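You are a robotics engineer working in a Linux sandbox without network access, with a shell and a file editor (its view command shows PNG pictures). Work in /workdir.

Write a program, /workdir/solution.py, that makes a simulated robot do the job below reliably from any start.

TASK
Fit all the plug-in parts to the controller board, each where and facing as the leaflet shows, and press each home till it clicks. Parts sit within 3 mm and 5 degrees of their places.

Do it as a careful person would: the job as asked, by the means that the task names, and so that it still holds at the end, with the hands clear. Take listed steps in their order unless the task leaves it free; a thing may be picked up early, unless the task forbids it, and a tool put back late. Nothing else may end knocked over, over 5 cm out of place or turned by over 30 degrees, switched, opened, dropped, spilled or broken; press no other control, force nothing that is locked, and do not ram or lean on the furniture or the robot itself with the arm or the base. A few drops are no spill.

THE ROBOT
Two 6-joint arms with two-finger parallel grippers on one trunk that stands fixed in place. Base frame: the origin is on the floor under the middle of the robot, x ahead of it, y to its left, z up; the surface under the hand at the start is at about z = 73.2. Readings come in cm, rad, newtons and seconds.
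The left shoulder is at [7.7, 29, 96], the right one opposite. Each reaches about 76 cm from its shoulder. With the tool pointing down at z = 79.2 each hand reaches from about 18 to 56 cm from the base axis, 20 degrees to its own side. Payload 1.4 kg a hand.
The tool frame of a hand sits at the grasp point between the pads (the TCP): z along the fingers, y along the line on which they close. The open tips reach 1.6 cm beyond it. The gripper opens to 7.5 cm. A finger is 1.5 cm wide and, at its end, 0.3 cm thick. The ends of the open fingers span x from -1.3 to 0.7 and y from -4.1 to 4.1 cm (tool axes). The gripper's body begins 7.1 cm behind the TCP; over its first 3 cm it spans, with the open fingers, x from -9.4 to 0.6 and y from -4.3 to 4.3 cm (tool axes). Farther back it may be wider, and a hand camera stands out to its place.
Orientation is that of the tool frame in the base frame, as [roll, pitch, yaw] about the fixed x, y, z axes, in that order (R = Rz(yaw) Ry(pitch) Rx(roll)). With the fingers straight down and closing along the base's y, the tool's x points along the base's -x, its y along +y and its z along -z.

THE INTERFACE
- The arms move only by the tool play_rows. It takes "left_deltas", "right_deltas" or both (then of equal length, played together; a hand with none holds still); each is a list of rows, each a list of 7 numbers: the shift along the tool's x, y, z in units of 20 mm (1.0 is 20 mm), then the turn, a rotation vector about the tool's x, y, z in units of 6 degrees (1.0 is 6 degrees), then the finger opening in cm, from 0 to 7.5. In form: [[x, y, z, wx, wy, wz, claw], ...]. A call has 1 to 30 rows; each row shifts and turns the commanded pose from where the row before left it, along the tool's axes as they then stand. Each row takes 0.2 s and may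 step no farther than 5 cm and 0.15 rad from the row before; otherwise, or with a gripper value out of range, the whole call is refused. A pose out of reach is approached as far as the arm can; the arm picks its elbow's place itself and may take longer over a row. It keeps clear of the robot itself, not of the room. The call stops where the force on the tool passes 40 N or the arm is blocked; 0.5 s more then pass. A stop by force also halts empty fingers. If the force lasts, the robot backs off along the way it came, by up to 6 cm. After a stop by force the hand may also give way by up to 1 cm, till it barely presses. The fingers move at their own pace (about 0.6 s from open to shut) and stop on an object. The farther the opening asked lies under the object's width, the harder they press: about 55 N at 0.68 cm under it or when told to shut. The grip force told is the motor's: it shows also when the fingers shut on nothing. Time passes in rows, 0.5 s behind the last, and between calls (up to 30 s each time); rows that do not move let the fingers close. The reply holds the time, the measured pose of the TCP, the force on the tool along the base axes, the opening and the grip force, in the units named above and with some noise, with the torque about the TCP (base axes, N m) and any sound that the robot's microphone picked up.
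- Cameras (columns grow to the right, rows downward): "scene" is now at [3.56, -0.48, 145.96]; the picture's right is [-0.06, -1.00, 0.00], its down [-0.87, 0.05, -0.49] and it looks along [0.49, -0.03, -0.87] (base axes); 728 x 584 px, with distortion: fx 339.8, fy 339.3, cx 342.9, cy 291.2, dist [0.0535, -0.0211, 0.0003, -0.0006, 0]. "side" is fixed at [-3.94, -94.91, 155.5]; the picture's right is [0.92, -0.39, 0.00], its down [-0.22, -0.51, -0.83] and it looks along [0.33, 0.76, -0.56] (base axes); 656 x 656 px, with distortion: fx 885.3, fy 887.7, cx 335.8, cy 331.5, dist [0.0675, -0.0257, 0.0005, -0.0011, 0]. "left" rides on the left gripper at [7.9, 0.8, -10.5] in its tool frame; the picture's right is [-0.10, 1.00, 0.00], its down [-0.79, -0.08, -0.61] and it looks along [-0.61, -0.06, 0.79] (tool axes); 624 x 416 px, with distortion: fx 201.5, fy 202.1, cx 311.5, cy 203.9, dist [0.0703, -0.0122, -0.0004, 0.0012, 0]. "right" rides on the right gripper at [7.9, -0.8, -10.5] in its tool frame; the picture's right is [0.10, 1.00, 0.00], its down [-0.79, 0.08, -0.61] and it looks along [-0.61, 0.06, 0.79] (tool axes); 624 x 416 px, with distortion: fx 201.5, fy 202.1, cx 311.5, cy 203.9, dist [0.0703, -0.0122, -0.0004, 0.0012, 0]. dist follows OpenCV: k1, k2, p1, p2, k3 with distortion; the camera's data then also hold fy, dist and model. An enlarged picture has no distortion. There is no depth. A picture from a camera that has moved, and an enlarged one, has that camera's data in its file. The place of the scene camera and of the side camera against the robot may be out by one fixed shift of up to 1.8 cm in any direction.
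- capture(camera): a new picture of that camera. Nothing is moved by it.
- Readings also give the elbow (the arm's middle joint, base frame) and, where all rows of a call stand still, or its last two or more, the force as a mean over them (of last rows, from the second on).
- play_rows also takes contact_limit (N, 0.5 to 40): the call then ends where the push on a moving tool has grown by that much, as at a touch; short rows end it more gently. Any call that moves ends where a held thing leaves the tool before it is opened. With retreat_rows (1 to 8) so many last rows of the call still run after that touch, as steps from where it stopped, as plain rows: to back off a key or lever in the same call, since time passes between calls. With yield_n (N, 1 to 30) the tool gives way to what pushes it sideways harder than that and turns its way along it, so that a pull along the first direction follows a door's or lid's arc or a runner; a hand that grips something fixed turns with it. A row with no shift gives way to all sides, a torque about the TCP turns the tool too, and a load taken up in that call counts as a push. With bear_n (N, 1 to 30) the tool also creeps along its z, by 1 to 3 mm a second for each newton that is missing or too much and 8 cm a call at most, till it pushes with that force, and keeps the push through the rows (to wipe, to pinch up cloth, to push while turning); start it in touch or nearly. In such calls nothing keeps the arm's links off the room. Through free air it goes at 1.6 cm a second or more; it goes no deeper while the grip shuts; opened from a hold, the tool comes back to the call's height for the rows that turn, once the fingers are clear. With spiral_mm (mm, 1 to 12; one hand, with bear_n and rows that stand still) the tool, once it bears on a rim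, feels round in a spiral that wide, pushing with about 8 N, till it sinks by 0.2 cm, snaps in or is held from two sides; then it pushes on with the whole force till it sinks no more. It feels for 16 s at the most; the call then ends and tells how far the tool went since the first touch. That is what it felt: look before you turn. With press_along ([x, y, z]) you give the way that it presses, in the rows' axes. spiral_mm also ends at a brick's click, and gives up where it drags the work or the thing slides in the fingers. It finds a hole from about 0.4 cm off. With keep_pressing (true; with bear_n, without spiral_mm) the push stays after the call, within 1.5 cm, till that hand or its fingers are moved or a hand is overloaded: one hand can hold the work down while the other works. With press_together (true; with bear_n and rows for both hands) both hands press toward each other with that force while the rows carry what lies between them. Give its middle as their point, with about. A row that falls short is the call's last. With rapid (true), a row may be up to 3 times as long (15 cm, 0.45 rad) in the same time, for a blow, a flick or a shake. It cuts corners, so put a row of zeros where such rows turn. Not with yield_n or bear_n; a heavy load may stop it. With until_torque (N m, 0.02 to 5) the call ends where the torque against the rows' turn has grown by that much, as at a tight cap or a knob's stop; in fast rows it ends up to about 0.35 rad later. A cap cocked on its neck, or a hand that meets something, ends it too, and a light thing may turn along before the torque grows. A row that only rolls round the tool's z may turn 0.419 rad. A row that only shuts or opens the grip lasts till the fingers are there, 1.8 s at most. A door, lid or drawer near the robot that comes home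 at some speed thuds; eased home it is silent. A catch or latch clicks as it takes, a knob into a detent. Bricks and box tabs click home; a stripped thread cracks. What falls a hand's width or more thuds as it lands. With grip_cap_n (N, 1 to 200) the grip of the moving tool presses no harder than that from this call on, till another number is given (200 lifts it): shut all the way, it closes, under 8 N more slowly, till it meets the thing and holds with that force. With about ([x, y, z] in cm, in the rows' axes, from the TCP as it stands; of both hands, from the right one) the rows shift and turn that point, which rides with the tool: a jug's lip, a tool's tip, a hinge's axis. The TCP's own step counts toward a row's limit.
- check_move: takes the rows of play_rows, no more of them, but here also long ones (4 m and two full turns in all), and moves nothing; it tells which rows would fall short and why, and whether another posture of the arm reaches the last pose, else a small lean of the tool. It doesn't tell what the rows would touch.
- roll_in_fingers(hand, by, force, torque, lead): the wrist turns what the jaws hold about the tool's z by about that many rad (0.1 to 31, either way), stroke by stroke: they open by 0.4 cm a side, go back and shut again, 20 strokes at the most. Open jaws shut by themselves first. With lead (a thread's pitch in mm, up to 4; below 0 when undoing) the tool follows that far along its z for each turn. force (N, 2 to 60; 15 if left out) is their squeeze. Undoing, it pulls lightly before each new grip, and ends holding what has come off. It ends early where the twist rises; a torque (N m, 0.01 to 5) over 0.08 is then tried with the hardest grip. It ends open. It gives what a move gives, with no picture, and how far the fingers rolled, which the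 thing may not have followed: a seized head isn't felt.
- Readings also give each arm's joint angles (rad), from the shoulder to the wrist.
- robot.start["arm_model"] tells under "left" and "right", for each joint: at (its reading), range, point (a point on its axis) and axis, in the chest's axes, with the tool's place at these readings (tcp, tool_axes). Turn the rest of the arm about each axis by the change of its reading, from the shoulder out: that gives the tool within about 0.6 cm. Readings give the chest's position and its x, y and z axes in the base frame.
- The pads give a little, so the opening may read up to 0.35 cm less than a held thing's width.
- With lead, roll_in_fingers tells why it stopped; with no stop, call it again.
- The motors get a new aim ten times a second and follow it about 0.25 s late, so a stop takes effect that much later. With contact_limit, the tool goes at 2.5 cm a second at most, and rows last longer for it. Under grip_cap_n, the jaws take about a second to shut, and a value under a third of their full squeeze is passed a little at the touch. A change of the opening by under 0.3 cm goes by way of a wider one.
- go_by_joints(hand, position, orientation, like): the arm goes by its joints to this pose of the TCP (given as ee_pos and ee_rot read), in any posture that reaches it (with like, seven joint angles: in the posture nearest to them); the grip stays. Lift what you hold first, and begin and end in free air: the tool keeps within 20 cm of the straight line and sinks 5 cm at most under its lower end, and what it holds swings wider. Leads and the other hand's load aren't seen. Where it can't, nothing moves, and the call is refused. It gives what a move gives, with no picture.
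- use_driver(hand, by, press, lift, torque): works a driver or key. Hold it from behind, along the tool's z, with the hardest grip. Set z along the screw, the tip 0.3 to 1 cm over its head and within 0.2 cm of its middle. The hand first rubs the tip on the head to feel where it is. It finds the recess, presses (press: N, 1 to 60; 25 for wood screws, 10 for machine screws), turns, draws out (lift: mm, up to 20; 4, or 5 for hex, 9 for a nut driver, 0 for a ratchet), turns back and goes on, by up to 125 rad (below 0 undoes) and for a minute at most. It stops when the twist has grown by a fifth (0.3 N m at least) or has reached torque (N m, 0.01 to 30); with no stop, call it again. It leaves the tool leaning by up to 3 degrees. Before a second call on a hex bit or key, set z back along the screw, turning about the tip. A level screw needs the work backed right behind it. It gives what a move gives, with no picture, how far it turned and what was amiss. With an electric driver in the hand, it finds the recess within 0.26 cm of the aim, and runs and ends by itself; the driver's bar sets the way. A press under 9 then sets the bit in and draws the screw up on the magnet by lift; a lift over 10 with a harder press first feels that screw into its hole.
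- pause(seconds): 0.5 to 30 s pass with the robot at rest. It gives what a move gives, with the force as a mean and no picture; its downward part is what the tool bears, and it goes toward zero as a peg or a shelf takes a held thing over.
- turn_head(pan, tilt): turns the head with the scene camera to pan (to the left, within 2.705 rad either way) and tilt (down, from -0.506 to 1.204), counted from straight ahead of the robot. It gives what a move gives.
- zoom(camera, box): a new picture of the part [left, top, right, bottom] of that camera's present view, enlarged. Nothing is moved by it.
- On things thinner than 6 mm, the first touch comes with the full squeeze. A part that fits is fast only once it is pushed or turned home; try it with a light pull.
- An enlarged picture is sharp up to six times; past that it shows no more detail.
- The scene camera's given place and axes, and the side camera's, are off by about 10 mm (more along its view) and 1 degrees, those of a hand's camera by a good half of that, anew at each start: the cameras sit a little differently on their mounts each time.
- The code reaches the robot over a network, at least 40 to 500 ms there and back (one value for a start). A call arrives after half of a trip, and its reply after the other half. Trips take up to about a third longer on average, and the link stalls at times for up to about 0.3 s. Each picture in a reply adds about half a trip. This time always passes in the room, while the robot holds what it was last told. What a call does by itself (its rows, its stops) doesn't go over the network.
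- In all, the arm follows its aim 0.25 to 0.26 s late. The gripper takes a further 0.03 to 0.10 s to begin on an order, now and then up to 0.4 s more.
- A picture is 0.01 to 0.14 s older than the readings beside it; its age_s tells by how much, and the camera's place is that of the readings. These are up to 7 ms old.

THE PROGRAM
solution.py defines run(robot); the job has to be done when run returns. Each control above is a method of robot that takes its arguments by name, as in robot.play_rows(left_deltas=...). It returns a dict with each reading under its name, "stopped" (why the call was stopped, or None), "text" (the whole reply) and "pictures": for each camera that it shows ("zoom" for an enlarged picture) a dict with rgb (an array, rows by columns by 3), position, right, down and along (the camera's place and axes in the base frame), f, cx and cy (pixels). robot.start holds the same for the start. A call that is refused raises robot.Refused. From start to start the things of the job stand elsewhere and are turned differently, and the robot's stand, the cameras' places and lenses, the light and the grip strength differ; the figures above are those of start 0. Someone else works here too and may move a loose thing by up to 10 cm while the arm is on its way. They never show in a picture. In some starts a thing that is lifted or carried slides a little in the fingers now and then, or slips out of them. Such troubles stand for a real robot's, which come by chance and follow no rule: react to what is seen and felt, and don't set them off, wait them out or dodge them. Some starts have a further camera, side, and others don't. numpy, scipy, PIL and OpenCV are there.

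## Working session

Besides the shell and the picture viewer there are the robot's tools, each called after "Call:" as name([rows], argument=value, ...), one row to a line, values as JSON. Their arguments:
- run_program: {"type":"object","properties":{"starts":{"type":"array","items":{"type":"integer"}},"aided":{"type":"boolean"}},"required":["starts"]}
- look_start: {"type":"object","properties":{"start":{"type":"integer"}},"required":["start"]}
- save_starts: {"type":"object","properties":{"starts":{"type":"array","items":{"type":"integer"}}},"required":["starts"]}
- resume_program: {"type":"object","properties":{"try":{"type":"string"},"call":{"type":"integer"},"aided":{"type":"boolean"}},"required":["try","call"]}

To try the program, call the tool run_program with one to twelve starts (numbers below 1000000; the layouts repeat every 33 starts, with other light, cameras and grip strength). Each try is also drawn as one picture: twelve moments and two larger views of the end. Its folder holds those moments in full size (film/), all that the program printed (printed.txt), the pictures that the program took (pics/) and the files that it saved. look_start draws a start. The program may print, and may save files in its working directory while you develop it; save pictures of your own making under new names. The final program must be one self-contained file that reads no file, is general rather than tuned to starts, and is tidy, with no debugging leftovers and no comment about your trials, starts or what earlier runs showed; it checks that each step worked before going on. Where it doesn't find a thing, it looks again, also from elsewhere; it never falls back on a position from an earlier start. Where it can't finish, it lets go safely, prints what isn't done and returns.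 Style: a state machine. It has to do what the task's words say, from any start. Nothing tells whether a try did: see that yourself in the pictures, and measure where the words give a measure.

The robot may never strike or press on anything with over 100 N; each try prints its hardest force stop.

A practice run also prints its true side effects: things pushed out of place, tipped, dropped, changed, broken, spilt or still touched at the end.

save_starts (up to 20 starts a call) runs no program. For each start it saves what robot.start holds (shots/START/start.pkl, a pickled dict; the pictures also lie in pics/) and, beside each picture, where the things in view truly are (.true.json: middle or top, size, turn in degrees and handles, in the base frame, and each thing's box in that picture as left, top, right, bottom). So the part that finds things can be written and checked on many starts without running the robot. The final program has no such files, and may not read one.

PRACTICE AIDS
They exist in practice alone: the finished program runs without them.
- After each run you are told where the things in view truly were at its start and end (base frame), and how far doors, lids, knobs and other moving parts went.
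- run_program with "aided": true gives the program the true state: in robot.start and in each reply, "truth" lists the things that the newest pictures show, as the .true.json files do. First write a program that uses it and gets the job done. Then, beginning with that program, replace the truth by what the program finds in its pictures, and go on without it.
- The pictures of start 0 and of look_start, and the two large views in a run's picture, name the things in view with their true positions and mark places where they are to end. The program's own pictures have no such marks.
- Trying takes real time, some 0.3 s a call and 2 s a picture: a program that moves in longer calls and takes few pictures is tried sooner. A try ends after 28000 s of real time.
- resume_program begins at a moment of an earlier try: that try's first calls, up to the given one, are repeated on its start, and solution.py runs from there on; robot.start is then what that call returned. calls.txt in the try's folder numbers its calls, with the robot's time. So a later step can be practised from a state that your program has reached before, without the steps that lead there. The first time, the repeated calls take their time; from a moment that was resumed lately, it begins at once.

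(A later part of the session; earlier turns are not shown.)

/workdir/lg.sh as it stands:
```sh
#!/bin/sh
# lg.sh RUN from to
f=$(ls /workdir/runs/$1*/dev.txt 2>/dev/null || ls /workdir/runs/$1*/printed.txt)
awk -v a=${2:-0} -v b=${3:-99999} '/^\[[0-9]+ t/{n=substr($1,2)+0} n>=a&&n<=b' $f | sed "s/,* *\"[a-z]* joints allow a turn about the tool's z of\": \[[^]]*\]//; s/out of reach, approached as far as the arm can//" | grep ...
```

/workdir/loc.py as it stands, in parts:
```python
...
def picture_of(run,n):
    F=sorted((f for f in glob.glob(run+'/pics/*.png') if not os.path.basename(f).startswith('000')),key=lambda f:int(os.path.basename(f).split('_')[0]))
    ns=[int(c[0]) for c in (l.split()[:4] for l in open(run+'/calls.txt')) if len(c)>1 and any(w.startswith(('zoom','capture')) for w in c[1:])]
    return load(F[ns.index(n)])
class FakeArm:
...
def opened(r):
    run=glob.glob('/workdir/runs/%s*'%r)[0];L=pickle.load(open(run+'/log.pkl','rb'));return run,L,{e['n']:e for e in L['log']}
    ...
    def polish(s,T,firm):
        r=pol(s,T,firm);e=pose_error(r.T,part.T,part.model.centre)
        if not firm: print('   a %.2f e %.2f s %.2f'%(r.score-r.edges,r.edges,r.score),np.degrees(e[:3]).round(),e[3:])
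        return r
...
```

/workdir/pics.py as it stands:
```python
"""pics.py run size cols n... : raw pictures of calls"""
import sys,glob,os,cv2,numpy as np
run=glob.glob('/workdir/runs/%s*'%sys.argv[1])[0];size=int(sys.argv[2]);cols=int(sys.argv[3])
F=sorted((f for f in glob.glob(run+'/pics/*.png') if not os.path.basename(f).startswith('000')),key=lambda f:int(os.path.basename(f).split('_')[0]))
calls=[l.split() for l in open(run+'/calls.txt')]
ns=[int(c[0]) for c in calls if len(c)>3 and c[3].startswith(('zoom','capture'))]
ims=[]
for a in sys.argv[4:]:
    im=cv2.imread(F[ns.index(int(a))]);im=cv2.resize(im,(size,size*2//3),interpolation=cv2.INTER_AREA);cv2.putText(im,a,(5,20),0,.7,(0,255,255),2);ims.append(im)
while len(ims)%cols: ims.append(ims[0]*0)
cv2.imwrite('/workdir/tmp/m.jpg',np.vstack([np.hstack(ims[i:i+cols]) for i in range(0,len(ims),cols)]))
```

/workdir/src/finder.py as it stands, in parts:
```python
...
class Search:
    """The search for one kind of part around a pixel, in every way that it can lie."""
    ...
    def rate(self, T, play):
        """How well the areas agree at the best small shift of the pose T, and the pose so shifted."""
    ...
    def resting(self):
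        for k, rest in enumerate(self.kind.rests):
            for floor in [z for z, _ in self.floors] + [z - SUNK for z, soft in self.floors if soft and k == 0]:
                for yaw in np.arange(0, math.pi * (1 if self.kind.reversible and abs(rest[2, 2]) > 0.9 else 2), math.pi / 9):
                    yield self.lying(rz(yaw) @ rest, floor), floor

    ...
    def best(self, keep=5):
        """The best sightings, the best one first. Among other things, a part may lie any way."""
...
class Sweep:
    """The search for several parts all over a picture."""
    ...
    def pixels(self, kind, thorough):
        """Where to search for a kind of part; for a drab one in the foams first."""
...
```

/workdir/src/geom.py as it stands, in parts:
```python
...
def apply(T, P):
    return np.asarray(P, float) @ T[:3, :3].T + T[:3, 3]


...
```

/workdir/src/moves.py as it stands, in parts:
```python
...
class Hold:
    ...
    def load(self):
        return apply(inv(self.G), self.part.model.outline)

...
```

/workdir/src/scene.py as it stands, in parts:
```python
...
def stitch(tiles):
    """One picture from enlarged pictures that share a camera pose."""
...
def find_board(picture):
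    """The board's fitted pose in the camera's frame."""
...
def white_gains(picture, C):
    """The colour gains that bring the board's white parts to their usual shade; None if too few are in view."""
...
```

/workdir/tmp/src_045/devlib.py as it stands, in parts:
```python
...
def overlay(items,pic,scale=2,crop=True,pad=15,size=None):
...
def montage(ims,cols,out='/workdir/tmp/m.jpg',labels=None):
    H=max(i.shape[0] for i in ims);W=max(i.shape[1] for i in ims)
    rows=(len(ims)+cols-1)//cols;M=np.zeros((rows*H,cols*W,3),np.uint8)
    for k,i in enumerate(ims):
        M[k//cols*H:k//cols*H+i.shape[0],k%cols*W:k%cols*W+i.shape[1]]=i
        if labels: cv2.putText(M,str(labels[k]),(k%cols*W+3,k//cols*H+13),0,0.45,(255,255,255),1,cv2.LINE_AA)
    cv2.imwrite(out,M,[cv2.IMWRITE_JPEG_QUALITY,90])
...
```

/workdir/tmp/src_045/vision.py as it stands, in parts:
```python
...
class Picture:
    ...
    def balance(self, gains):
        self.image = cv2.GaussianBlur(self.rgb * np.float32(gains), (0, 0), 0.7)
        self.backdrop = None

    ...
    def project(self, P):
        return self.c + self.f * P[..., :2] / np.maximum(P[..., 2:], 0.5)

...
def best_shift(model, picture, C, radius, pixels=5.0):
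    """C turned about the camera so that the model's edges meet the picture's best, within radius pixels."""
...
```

View /workdir/tmp/m.jpg

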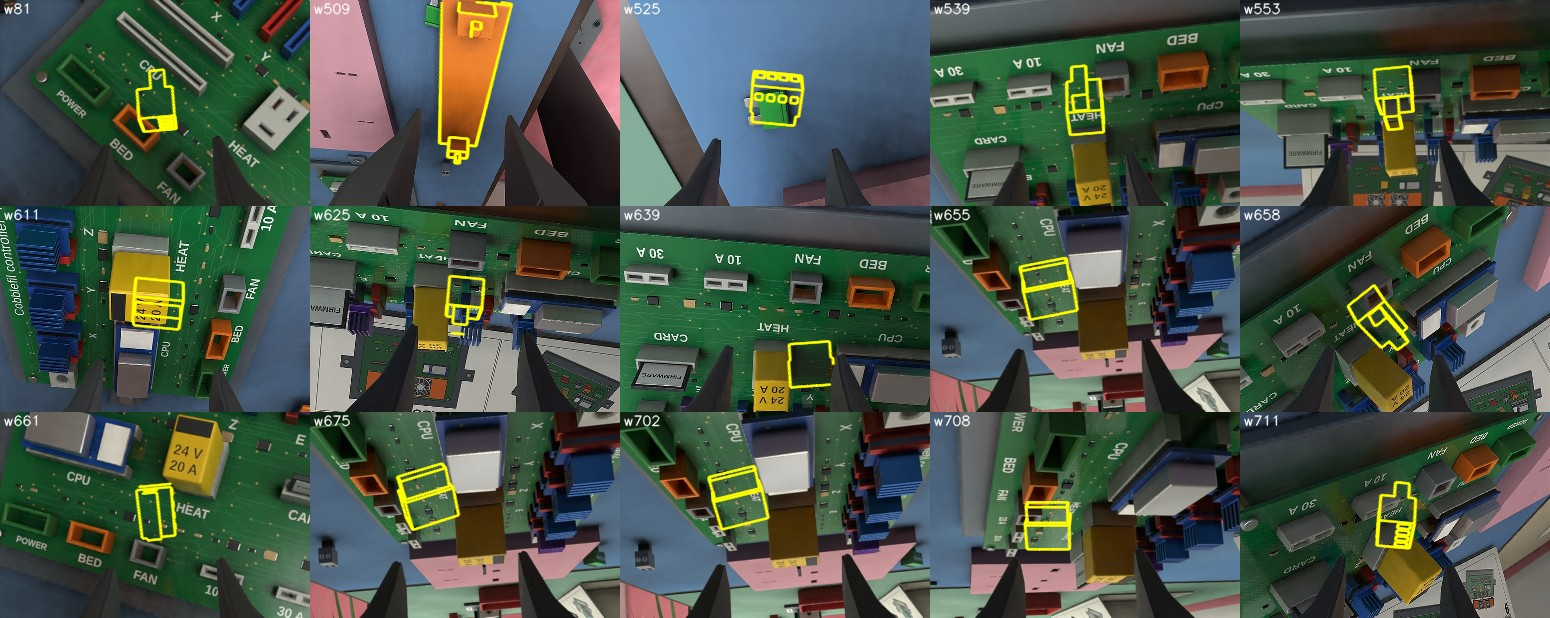

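```bash
cd /workdir && ./lg.sh 045_start143 774 860 | grep -v "extra\|reach\|check" | cut -c1-150 | head -24; ./lg.sh 045_start143 95 140 | grep -v "extra\|reach\|check" | cut -c1-150 | head -24; python loc.py 045_start143 655 525 95; python - <<'E'
import sys;sys.path.insert(0,'/workdir')
from loc import *
run,L,log=opened('045_start143')
ims=[]
for n0 in (4,530):
    p=stitch([picture_of(run,n) for n in range(n0,n0+8)]);ims.append(cv2.resize(p.rgb[100:1150,500:2300,::-1],None,fx=.55,fy=.55,interpolation=cv2.INTER_AREA))
montage(ims,2,'/workdir/tmp/m2.jpg')
E
```

```text
[774 t1463 r1599] find_parts green plug
[774 t1463 r1602] search green plug
[804 t1560 r1668] approach green plug
   plan 16.3 r x-90+ tip[0.0, 0.24, 1.54] pass > x+15+ tip[0.0, -0.86, 1.01] gap 0.53 3.2 [40. -1. 85.]
   #806 locate 1.14 [ 0.3 -0.3 -0.6] [-0.29  0.32  0.16]
   plan 16.3 r x-90+ tip[0.0, 0.24, 1.54] pass > x+15+ tip[0.0, -0.86, 1.01] gap 0.53 3.2 [40. -1. 85.]
[806 t1569 r1678] straddle green plug
[808 t1577 r1681] grasp green plug
[809 t1578 r1682] lift green plug
[810 t1580 r1683] inspect green plug
   #811 hold 0.63 w2.00 [-0.1 -2.8  0.3] [ 0.1  -0.04 -0.22]
[811 t1580 r1685] decide green plug
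   next 14.8 r x-90+ tip[0.04, -0.08, 1.75] pass > x+45- tip[0.0, -0.91, 1.25] gap 0.41 3.8 [41. -0. 85.]
[811 t1580 r1685] meet green plug
   #813 hold 0.63 w2.00 [ 0.1 -0.2  0.2] [ 0.01 -0.   -0.01]
[815 t1591 r1693] take green plug
   #816 passed 0.40 [-0.5 -0.6 -0. ] [-0.17  0.11 -0.04]
   #818 passed 0.48 [-0.2  0.6  0.2] [ 0.1   0.02 -0.  ]
   #824 hold 0.63 w2.00 [ 0.1 -0.1 -0.3] [ 0.02 -0.01 -0.03]
   #825 passed 0.44 [-0.  -0.2  0.1] [-0.05 -0.01 -0.12]
   #828 passed 0.45 [-0.5 -0.1  0.1] [-0.04  0.09 -0.02]
   #835 hold 0.63 w2.00 [0.1 0.  0.3] [-0.    0.    0.01]
   #836 passed 0.42 [ 0.2 -0.5 -0.4] [-0.16 -0.09  0.01]
   #841 passed 0.38 [-0.3  0.1 -0. ] [ 0.03  0.08 -0.  ]
[95 t220 r304] straddle green plug
[100 t230 r308] nestle green plug
   creep False 6
   #109 near 0.75 dz -0.03
      tip [-0.04 -0.03  2.26] slid [-0.09 -0.01  0.07]
   creep False 6
   #123 near 0.80 dz -0.04
      tip [-0.05 -0.02  2.28] slid [ 0.  0. -0.]
   creep False 6
   #135 near 0.74 dz 0.01
      tip [ 0.39 -0.05  2.24] slid [ 0.05  0.   -0.04]
[136 t268 r329] grasp green plug
TROUBLE the fingers missed the green plug
[137 t269 r329] recover green plug
[140 t278 r333] look_around green plug
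   a -0.54 e 0.23 s -0.30 [ 2. -1.  5.] [ 0.7   0.58 -0.91]
   a -0.47 e 0.31 s -0.16 [  -6.    4. -178.] [ 0.69  0.88 -0.9 ]
   a 0.78 e 0.34 s 1.12 [-133.    1.  -13.] [-1.03  0.75 -0.95]
   a 0.28 e 0.37 s 0.64 [-118.  -58.   27.] [-0.84 -1.82 -1.34]
   a 0.76 e 0.31 s 1.07 [-138.   -6.  -12.] [-1.    0.76 -0.94]
   a -0.17 e 0.28 s 0.11 [ 73. -84. -75.] [ 0.08 -1.83 -1.13]
   a -0.03 e 0.47 s 0.44 [-80. -66.  63.] [-0.59 -1.85 -1.26]
   a 0.84 e 0.32 s 1.16 [ -85.   31. -118.] [-0.89  1.62 -0.64]
   a 0.54 e 0.35 s 0.89 [-139.  -18.   -2.] [-1.26 -1.12 -0.6 ]
   a 0.86 e 0.36 s 1.21 [-119.  -34.   82.] [-1.01  0.82 -0.9 ]
   a 0.16 e 0.37 s 0.53 [-112.  -26.   94.] [-0.86 -1.33 -0.7 ]
   a 0.73 e 0.33 s 1.07 [35. 62. 25.] [-0.93  1.46 -0.65]
   a 0.72 e 0.27 s 0.98 [ -36.   50. -142.] [-0.95  1.31 -0.57]
   a -0.24 e 0.29 s 0.04 [  31. -116.  -33.] [-0.95  1.26 -0.68]
   a 0.49 e 0.29 s 0.79 [-89. 104.  21.] [-0.91  1.45 -0.75]
   a 0.84 e 0.38 s 1.22 [-121.  -37.   83.] [-1.02  0.69 -0.96]
   a 0.20 e 0.31 s 0.51 [-136.   15.   27.] [-1.55  3.83 -0.82]
   a 1.00 e 0.29 s 1.29 [-138.   30.    0.] [-1.45  4.92 -0.88]
   a 0.92 e 0.43 s 1.36 [-135.    7.   13.] [-1.54  3.78 -0.95]
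   a 0.85 e 0.31 s 1.17 [-120.   66.  -78.] [-1.52  3.41 -0.81]
   a 0.96 e 0.31 s 1.27 [-133.  -16.   24.] [-1.28  5.04 -0.73]
   a 0.98 e 0.38 s 1.36 [-95. -35. 111.] [-1.44  4.15 -0.79]
   a 0.81 e 0.42 s 1.23 [-129.    5.   18.] [-1.55  2.99 -1.03]
   a 0.94 e 0.33 s 1.28 [-124.   56.  -86.] [-1.51  3.64 -0.73]
   a 0.94 e 0.23 s 1.17 [ -67.   60. -149.] [-1.19  5.91 -0.22]
   a 0.77 e 0.28 s 1.06 [ -20. -143.  -63.] [-1.42  3.98 -0.7 ]
   a 0.94 e 0.23 s 1.17 [-138.   -8.   14.] [-1.13  5.44 -0.23]
   a 0.96 e 0.27 s 1.24 [ 34. -81. -33.] [-1.3   5.41 -0.62]
   a 0.87 e 0.30 s 1.18 [ 56. 106.  23.] [-1.37  4.62 -0.7 ]
   a 0.95 e 0.40 s 1.36 [-94. -38. 110.] [-1.45  4.01 -0.88]
   a 0.98 e 0.48 s 1.46 [-138.   12.    8.] [-1.61  0.53 -0.9 ]
   a -0.01 e 0.43 s 0.42 [-141.    7.   22.] [-1.57  0.7  -0.86]
   a 0.89 e 0.34 s 1.23 [-130.   52.  -55.] [-1.61  0.23 -0.82]
   a -0.20 e 0.35 s 0.15 [-141.  -37.   39.] [-1.15  1.53 -0.72]
   a 0.98 e 0.39 s 1.37 [-105.   33.  -91.] [-1.49  1.03 -0.7 ]
   a 0.94 e 0.52 s 1.45 [-99. -29. 105.] [-1.66  0.25 -0.77]
   a 1.09 e 0.28 s 1.36 [ 36. -63. 158.] [-1.49  1.6  -0.49]
   a 1.06 e 0.41 s 1.47 [ 29. -76. -37.] [-1.37  2.43 -0.02]
   a 1.11 e 0.40 s 1.52 [ 24. -67. -40.] [-1.49  2.15 -0.52]
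   a 0.99 e 0.39 s 1.38 [-118.   40.  -86.] [-1.59  0.3  -0.94]
   a 0.86 e 0.38 s 1.24 [37. -2. -5.] [-1.27  1.7  -0.14]
   a -0.03 e 0.37 s 0.33 [-117.    5.   67.] [-1.62  1.29 -0.76]
   a 0.72 e 0.38 s 1.10 [33. 75. 27.] [-1.35 -0.1  -0.84]
   a 1.12 e 0.40 s 1.52 [ 24. -68. -39.] [-1.47  2.21 -0.5 ]
655 green plug 1.38 [ 0.42 -1.19 -0.67 -1.47  2.21 -0.5 ]
   a -0.56 e 0.19 s -0.37 [-4.  1. -0.] [ 0.44 -0.91  0.39]
   a -0.57 e 0.18 s -0.39 [164. -67.   8.] [ 0.46 -0.89  0.38]
   a 0.08 e 0.27 s 0.36 [  74.   88. -122.] [-0.4  -0.19  0.58]
   a 0.14 e 0.25 s 0.39 [ 35.  98. 112.] [-0.31  0.08  0.54]
   a 0.06 e 0.34 s 0.40 [-86.   1. -11.] [ 0.25 -0.05  0.71]
   a 0.09 e 0.27 s 0.36 [ 27. -96.  95.] [ 0.15 -0.26  0.68]
   a 0.08 e 0.31 s 0.40 [ 87. -41.  29.] [ 0.24 -0.17  0.66]
   a 0.08 e 0.31 s 0.39 [ 87. -41.  29.] [ 0.24 -0.17  0.66]
   a 0.13 e 0.40 s 0.53 [  57.   90. -116.] [-0.38 -0.24  0.58]
   a 0.14 e 0.27 s 0.41 [ 30. 102. 118.] [-0.33  0.11  0.58]
   a 0.09 e 0.35 s 0.44 [-78. -69. -76.] [ 0.18 -0.31  0.65]
   a 0.09 e 0.40 s 0.49 [ 25. -96. 102.] [ 0.18 -0.35  0.64]
   a 0.12 e 0.33 s 0.45 [-92.  10.  -7.] [ 0.23 -0.32  0.64]
   a 0.13 e 0.38 s 0.51 [  56.   90. -116.] [-0.4  -0.23  0.6 ]
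   a 0.18 e 0.34 s 0.52 [114.  84. -11.] [-0.4  -7.18  0.18]
   a 0.18 e 0.28 s 0.47 [117.  73. -18.] [-0.12 -7.18  0.24]
   a 0.15 e 0.12 s 0.27 [ 50. 138. -21.] [-0.46 -7.01  0.25]
   a 0.20 e 0.33 s 0.53 [122.  84.  -8.] [ 0.15 -7.18  0.19]
   a 0.20 e 0.30 s 0.50 [ 29. 157. -25.] [ 0.04 -6.94  0.4 ]
   a 0.15 e 0.35 s 0.49 [124.  75. -27.] [-0.6  -7.29 -0.01]
525 green plug 0.43 None
   a 0.00 e 0.76 s 0.76 [1. 0. 2.] [-0.11  0.94  0.06]
   a -0.05 e 0.68 s 0.63 [146.  -4. 100.] [-0.12  0.89  0.05]
   a -0.03 e 0.36 s 0.33 [ -33. -111.  107.] [-1.3   0.46  0.4 ]
   a -0.00 e 0.39 s 0.39 [84. 29. 27.] [-1.18  0.5   0.33]
   a 0.01 e 0.47 s 0.47 [-96. 102.  49.] [-1.13  0.09  0.3 ]
   a -0.07 e 0.36 s 0.29 [-89.  16. -11.] [-1.58  0.38  0.41]
   a 0.04 e 0.45 s 0.49 [ 97.  86. -56.] [-1.24  0.44  0.34]
   a -0.15 e 0.47 s 0.31 [-71.  -9. -64.] [-2.66  0.02  2.47]
   a -0.14 e 0.41 s 0.27 [-1. 76. -8.] [-1.7  -0.28  1.96]
   a -0.11 e 0.34 s 0.23 [-83. 109. 103.] [-3.41  0.37  2.1 ]
   a -0.11 e 0.22 s 0.11 [49. 23. 79.] [-1.46 -0.35  1.83]
   a -0.17 e 0.53 s 0.36 [-154.    1.  -88.] [-1.76 -0.22  1.4 ]
   a -0.16 e 0.45 s 0.29 [-2. -2. -1.] [-2.03 -0.25  1.56]
   a -0.26 e 0.43 s 0.18 [  87.  104. -100.] [-3.36  0.04  2.15]
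   a -0.23 e 0.33 s 0.10 [-55. -13. -58.] [-1.71  0.2   1.79]
   a 0.03 e 0.47 s 0.50 [ 98.  86. -57.] [-1.26  0.46  0.36]
   a 0.00 e 0.30 s 0.30 [ 32. -48.  62.] [-5.72 -1.99  0.46]
   a 0.01 e 0.47 s 0.49 [-33. -45. -64.] [-5.72 -2.72  0.46]
   a -0.01 e 0.46 s 0.45 [ 48. -38.  97.] [-5.82 -2.57  0.46]
   a -0.09 e 0.34 s 0.24 [-33.   5. 168.] [-6.38 -2.5   1.33]
   a -0.00 e 0.48 s 0.48 [  2. -54.   3.] [-5.62 -2.74  0.46]
   a 0.00 e 0.50 s 0.50 [ -73. -112.  120.] [-6.73 -1.76  2.01]
   a 0.01 e 0.53 s 0.55 [ 87. 113. -91.] [-7.29 -1.47  2.87]
   a 0.01 e 0.42 s 0.43 [-104. -101.   86.] [-6.55 -1.2   2.16]
   a 0.01 e 0.60 s 0.61 [  60. -116. -108.] [-6.96 -1.7   2.41]
   a 0.01 e 0.37 s 0.38 [-27. 110. 120.] [-6.61 -1.35  1.87]
   a 0.00 e 0.57 s 0.57 [142.  15. -26.] [-6.91 -1.24  2.26]
   a 0.00 e 0.57 s 0.57 [   3. -137.   52.] [-6.53 -1.47  1.59]
   a 0.01 e 0.46 s 0.47 [128.  12. -72.] [-6.85 -1.32  2.2 ]
   a 0.01 e 0.61 s 0.62 [  61. -116. -108.] [-6.96 -1.7   2.42]
   a -0.20 e 0.25 s 0.04 [ 15. -16.  90.] [-2.7   2.11  0.32]
   a -0.29 e 0.36 s 0.07 [-82.  -2. -63.] [-3.63  2.12  1.  ]
   a -0.07 e 0.31 s 0.24 [  6. -14.   7.] [-3.09  2.71  0.39]
   a -0.23 e 0.28 s 0.04 [ -35.    2. -175.] [-2.91  2.63  0.6 ]
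   a -0.27 e 0.25 s -0.02 [ 45. -46.  83.] [-2.58  2.67  0.45]
   a -0.07 e 0.31 s 0.25 [  4. -11.   5.] [-3.04  2.69  0.35]
95 green plug 0.88 [ 0.02  0.    0.04 -0.11  0.94  0.06]
```

View /workdir/tmp/m.jpg

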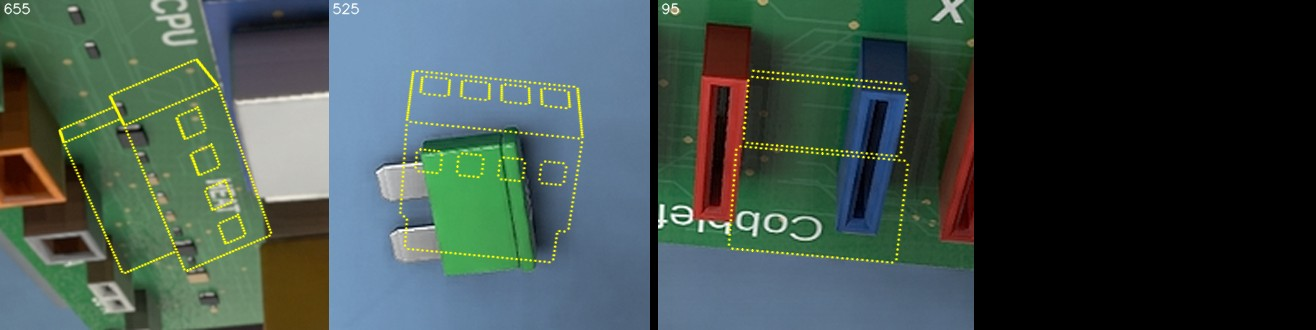

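View /workdir/tmp/m2.jpg

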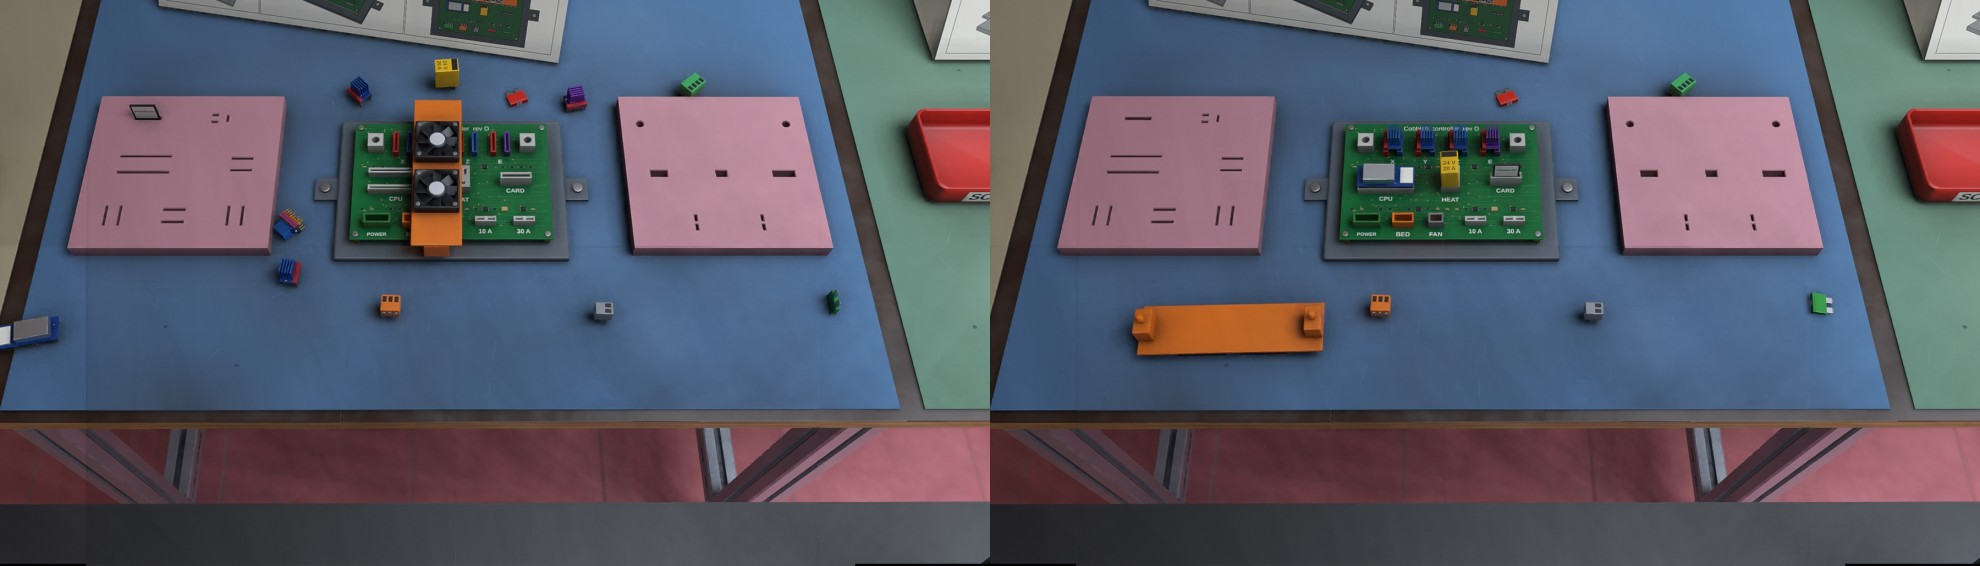

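```bash
cd /workdir && python - <<'E'
import sys;sys.path.insert(0,'/workdir')
from loc import *
run,L,log=opened('045_start143')
print(log[806]['T'],log[806]['found'],L['bench'].board.T)
E
python view.py 045_start143 m.jpg 500 3 w803 w806 r806 2>&1 | tail -1; grep -n zoom runs/045_start143/calls.txt | awk '$1>"79" && $1<"81"' | tail -5
```

```text
[[ -0.65  -0.45   0.61  57.43]
 [  0.76  -0.38   0.53 -25.83]
 [ -0.     0.81   0.59  73.27]
 [  0.     0.     0.     1.  ]] [[ -0.64  -0.46   0.62  57.13]
 [  0.77  -0.38   0.52 -25.5 ]
 [  0.     0.8    0.59  73.43]
 [  0.     0.     0.     1.  ]] [[-0.01  1.    0.   46.48]
 [-1.   -0.01  0.   -1.53]
 [ 0.    0.    1.   75.2 ]
 [ 0.    0.    0.    1.  ]]
KeyError: 803
797:797 1545.6 s zoom
799:799 1548.9 s zoom
801:801 1553.0 s zoom
804:804 1560.2 s zoom
806:806 1568.8 s zoom
```

```bash
cd /workdir && cat > tmp/s5.py <<'E'
import sys;sys.path.insert(0,'/workdir')
from loc import *
import time
run,L,log=opened('045_start143');bench=L['bench']
def head(n0,gains=None):
    p=stitch([picture_of(run,n) for n in range(n0,n0+8)]);b=find_board(p)
    g=white_gains(p,b.T) if gains is None else gains
    p.balance(g);return p,b.T,g
p,C,g=head(4);cam=bench.board.T@inv(C)
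ims=[]
for name in ('green plug','green fuse'):
    sw=Sweep(p,cam,bench,[],85.);kind=KINDS[name]
    for th in (False,True):
        for px in sw.pixels(kind,th):
            t=time.time();S=Search(kind,p,cam,px,bench,sw.known);b=S.best(4)
            print(name,th,px,apply(b[0].T,kind.model.centre),['%.2f/%.2f'%(s.score,s.edges) for s in b[:4]],'%.1fs'%(time.time()-t),S.crowded)
            if b[0].score>.5: ims.append(overlay([(kind.model,inv(cam)@b[0].T)],p,size=250,pad=25))
kind=KINDS['green plug'];T=log[806]['found'];px=p.project(apply(inv(cam)@T,kind.model.centre));S=Search(kind,p,cam,px,bench,bench.things)
s=S.polish(cam@best_shift(kind.model,p,inv(cam)@T,15,3.),False);print(px,s.score,s.edges);ims.append(overlay([(kind.model,inv(cam)@s.T)],p,size=250,pad=25))
print([r[2] for r in kind.rests],T[2,:3])
montage(ims,6)
E
python tmp/s5.py
```

```text
green plug False [1752.  261.] [ 57.51 -25.63  73.88] ['0.91/0.52', '0.90/0.47', '0.89/0.46', '0.86/0.49'] 3.4s True
green plug False [1245.  468.] [42.96  3.19 77.17] ['0.53/0.56', '0.49/0.50', '0.49/0.51', '0.46/0.50'] 3.0s True
green plug False [2013.  654.] [ 33.98 -34.12  74.51] ['0.06/0.33', '-0.12/0.25', '-0.16/0.22', '-0.23/0.26'] 0.6s False
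green plug True [1182.  525.] [41.35  5.37 75.93] ['0.55/0.63', '0.55/0.63', '0.46/0.54', '0.44/0.51'] 2.9s True
green fuse False [1749.  264.] [ 56.69 -25.05  75.31] ['1.05/0.42', '1.03/0.45', '1.01/0.37', '0.97/0.39'] 2.1s True
green fuse False [1380.  516.] [40.79 -4.23 76.14] ['0.61/0.64', '0.54/0.59', '0.52/0.56', '0.52/0.54'] 1.9s True
green fuse False [1770.  249.] [ 58.27 -25.85  73.62] ['1.04/0.46', '1.04/0.46', '1.03/0.46', '1.03/0.46'] 2.2s True
green fuse True [1758.  255.] [ 56.59 -25.14  75.42] ['1.04/0.36', '1.03/0.45', '1.03/0.37', '0.99/0.41'] 2.3s True
green fuse True [2016.  651.] [ 34.42 -34.56  74.09] ['0.83/0.64', '0.81/0.63', '0.78/0.64', '0.77/0.67'] 0.3s False
green fuse True [1239.  471.] [43.11  2.1  76.87] ['0.56/0.46', '0.55/0.46', '0.55/0.46', '0.55/0.47'] 2.3s True
green fuse True [1599.  666.] [ 33.88 -14.65  74.06] ['0.22/0.32', '0.16/0.30', '0.16/0.30', '0.14/0.27'] 0.3s False
green fuse True [570. 693.] [32.81 33.5  74.09] ['-0.01/0.20', '-0.02/0.12', '-0.03/0.15', '-0.03/0.15'] 0.3s False
green fuse True [507. 711.] [32.37 36.23 73.71] ['0.31/0.42', '0.31/0.42', '0.19/0.31', '0.17/0.25'] 0.4s False
green fuse True [2121.  699.] [ 30.81 -38.77  74.12] ['0.03/0.19', '0.03/0.19', '-0.03/0.10', '-0.03/0.12'] 0.4s False
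[1748.76  255.62] 0.5737207902087031 0.2898036156958605
[array([-0., -0.,  1.]), array([ 0., -1.,  0.]), array([-0.  ,  1.  ,  0.03]), array([-0.,  0., -1.]), array([0.  , 0.81, 0.59]), array([-1.,  0., -0.]), array([1., 0., 0.])] [0.   0.8  0.59]
```

View /workdir/tmp/m.jpg

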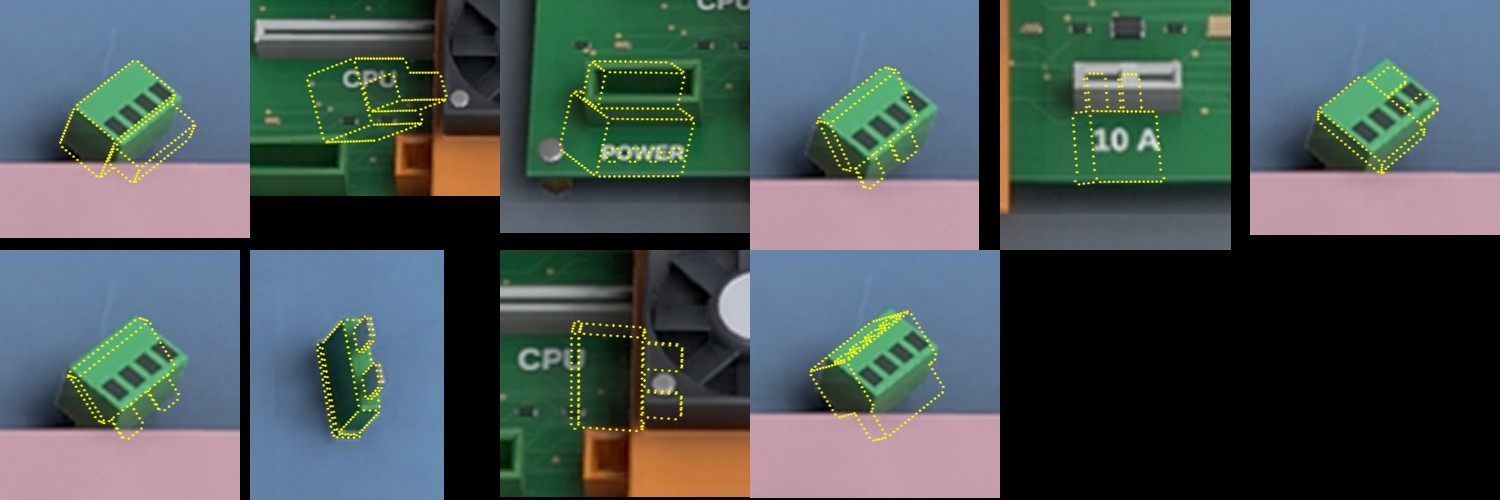

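```bash
cd /workdir && cat > tmp/s6.py <<'E'
exec(open('/workdir/tmp/s5.py').read().split('ims=[]')[0])
kind=KINDS['green plug'];S=Search(kind,p,cam,np.array([1752.,261]),bench,bench.things);print(S.floors);ims=[]
rs=sorted(((*S.rate(T,S.play),f) for T,f in S.resting()),key=lambda t:-t[0])
for k,(s,T,f) in enumerate(rs[:40]):
    q=S.polish(T,True);print(k,'%.2f'%s,T[2,:3],'%.0f'%np.degrees(np.arctan2(T[1,0],T[0,0])),'%.1f'%f,'-> %.2f/%.2f'%(q.score,q.edges))
    ims.append((q.score,overlay([(kind.model,inv(cam)@q.T)],p,size=250,pad=25)))
montage([i for _,i in sorted(ims,key=lambda t:-t[0])[:6]],6)
E
python tmp/s6.py; python -c "
import json
for t in json.load(open('/workdir/shots/11/pics/000_scene.true.json'))['things']:
    if 'plug' in t['name']: print(t)"; python pics.py 045_start143 500 3 804 806 811; cp tmp/m.jpg tmp/m2.jpg; python tmp/s6.py >/dev/null; python -c "
import cv2,numpy as np
a,b=cv2.imread('tmp/m.jpg'),cv2.imread('tmp/m2.jpg');w=min(a.shape[1],b.shape[1]);cv2.imwrite('tmp/m.jpg',np.vstack([a[:,:w],b[:,:w]]))"
```

```text
[(np.float64(73.13861334637429), np.False_), (np.float64(74.63861334637429), np.True_)]
0 0.45 [0.   1.   0.03] -20 73.1 -> 0.78/0.37
1 0.44 [0.   0.81 0.59] 60 73.1 -> 0.73/0.37
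2 0.42 [0.   1.   0.03] 140 73.1 -> 0.85/0.41
3 0.41 [0.   0.81 0.59] 60 74.6 -> 0.71/0.35
4 0.41 [0. 0. 1.] 140 73.1 -> 1.32/0.86
5 0.41 [ 0.  0. -1.] -40 73.1 -> 1.10/0.69
6 0.40 [ 0.  0. -1.] 140 73.1 -> 0.88/0.47
7 0.40 [0.   1.   0.03] -40 73.1 -> 0.64/0.29
8 0.40 [0. 0. 1.] 140 73.5 -> 1.29/0.84
9 0.39 [0.   1.   0.03] 160 73.1 -> 0.83/0.41
10 0.39 [0.   0.81 0.59] 80 73.1 -> 0.69/0.31
11 0.39 [0.   1.   0.03] 60 73.1 -> 0.76/0.37
12 0.38 [-1.  0.  0.] 0 73.1 -> 0.96/0.58
13 0.37 [ 0. -1.  0.] 160 73.1 -> 0.71/0.35
14 0.37 [0.   0.81 0.59] 80 74.6 -> 0.74/0.34
15 0.37 [1. 0. 0.] 0 73.1 -> 0.79/0.43
16 0.37 [ 0. -1.  0.] 140 73.1 -> 0.74/0.36
17 0.37 [1. 0. 0.] 0 73.1 -> 0.83/0.47
18 0.36 [-1.  0.  0.] 0 73.1 -> 0.85/0.50
19 0.36 [0.   1.   0.03] -120 73.1 -> 0.71/0.35
20 0.36 [1. 0. 0.] 0 73.1 -> 0.71/0.36
21 0.36 [0. 0. 1.] 120 73.1 -> 1.32/0.86
22 0.36 [0.   1.   0.03] -0 73.1 -> 0.67/0.32
23 0.35 [1. 0. 0.] 0 73.1 -> 0.78/0.42
24 0.35 [0.   1.   0.03] 140 74.6 -> 0.74/0.36
25 0.35 [0.   1.   0.03] 120 73.1 -> 0.92/0.52
26 0.35 [-1.  0.  0.] 0 73.1 -> 0.83/0.48
27 0.35 [1. 0. 0.] 0 73.1 -> 0.77/0.41
28 0.35 [ 0. -1.  0.] 60 73.1 -> 0.76/0.41
29 0.35 [0. 0. 1.] 120 73.5 -> 1.30/0.85
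30 0.34 [0.   1.   0.03] 60 74.6 -> 0.71/0.36
31 0.34 [-1.  0.  0.] 0 73.1 -> 0.73/0.40
32 0.34 [0.   1.   0.03] 80 73.1 -> 0.65/0.30
33 0.34 [1. 0. 0.] 0 73.1 -> 0.87/0.51
34 0.34 [ 0.  0. -1.] 120 73.1 -> 0.69/0.38
35 0.34 [-1.  0.  0.] 0 73.1 -> 0.74/0.41
36 0.34 [0.   0.81 0.59] 100 73.1 -> 0.55/0.25
37 0.34 [1. 0. 0.] 0 73.1 -> 0.69/0.37
38 0.33 [0.   1.   0.03] 160 74.6 -> 0.83/0.42
39 0.33 [-1.  0.  0.] 0 73.1 -> 0.72/0.38
{'name': 'terminal plug', 'centre': [58.6, -24.6, 74.2], 'size': [2.1, 1.5, 2.1], 'yaw': 131.0, 'tilt': 0, 'foot_top_z': [73.2, 75.3]}
{'name': 'terminal plug', 'centre': [35.2, 4.2, 74.2], 'size': [1.6, 1.5, 2.1], 'yaw': -93.0, 'tilt': 0, 'foot_top_z': [73.2, 75.3], 'box': [304, 316, 311, 324]}
{'name': 'terminal plug', 'centre': [34.6, -13.9, 74.2], 'size': [1.1, 1.5, 2.1], 'yaw': 177.0, 'tilt': 0, 'foot_top_z': [73.2, 75.3], 'box': [373, 313, 380, 320]}
```

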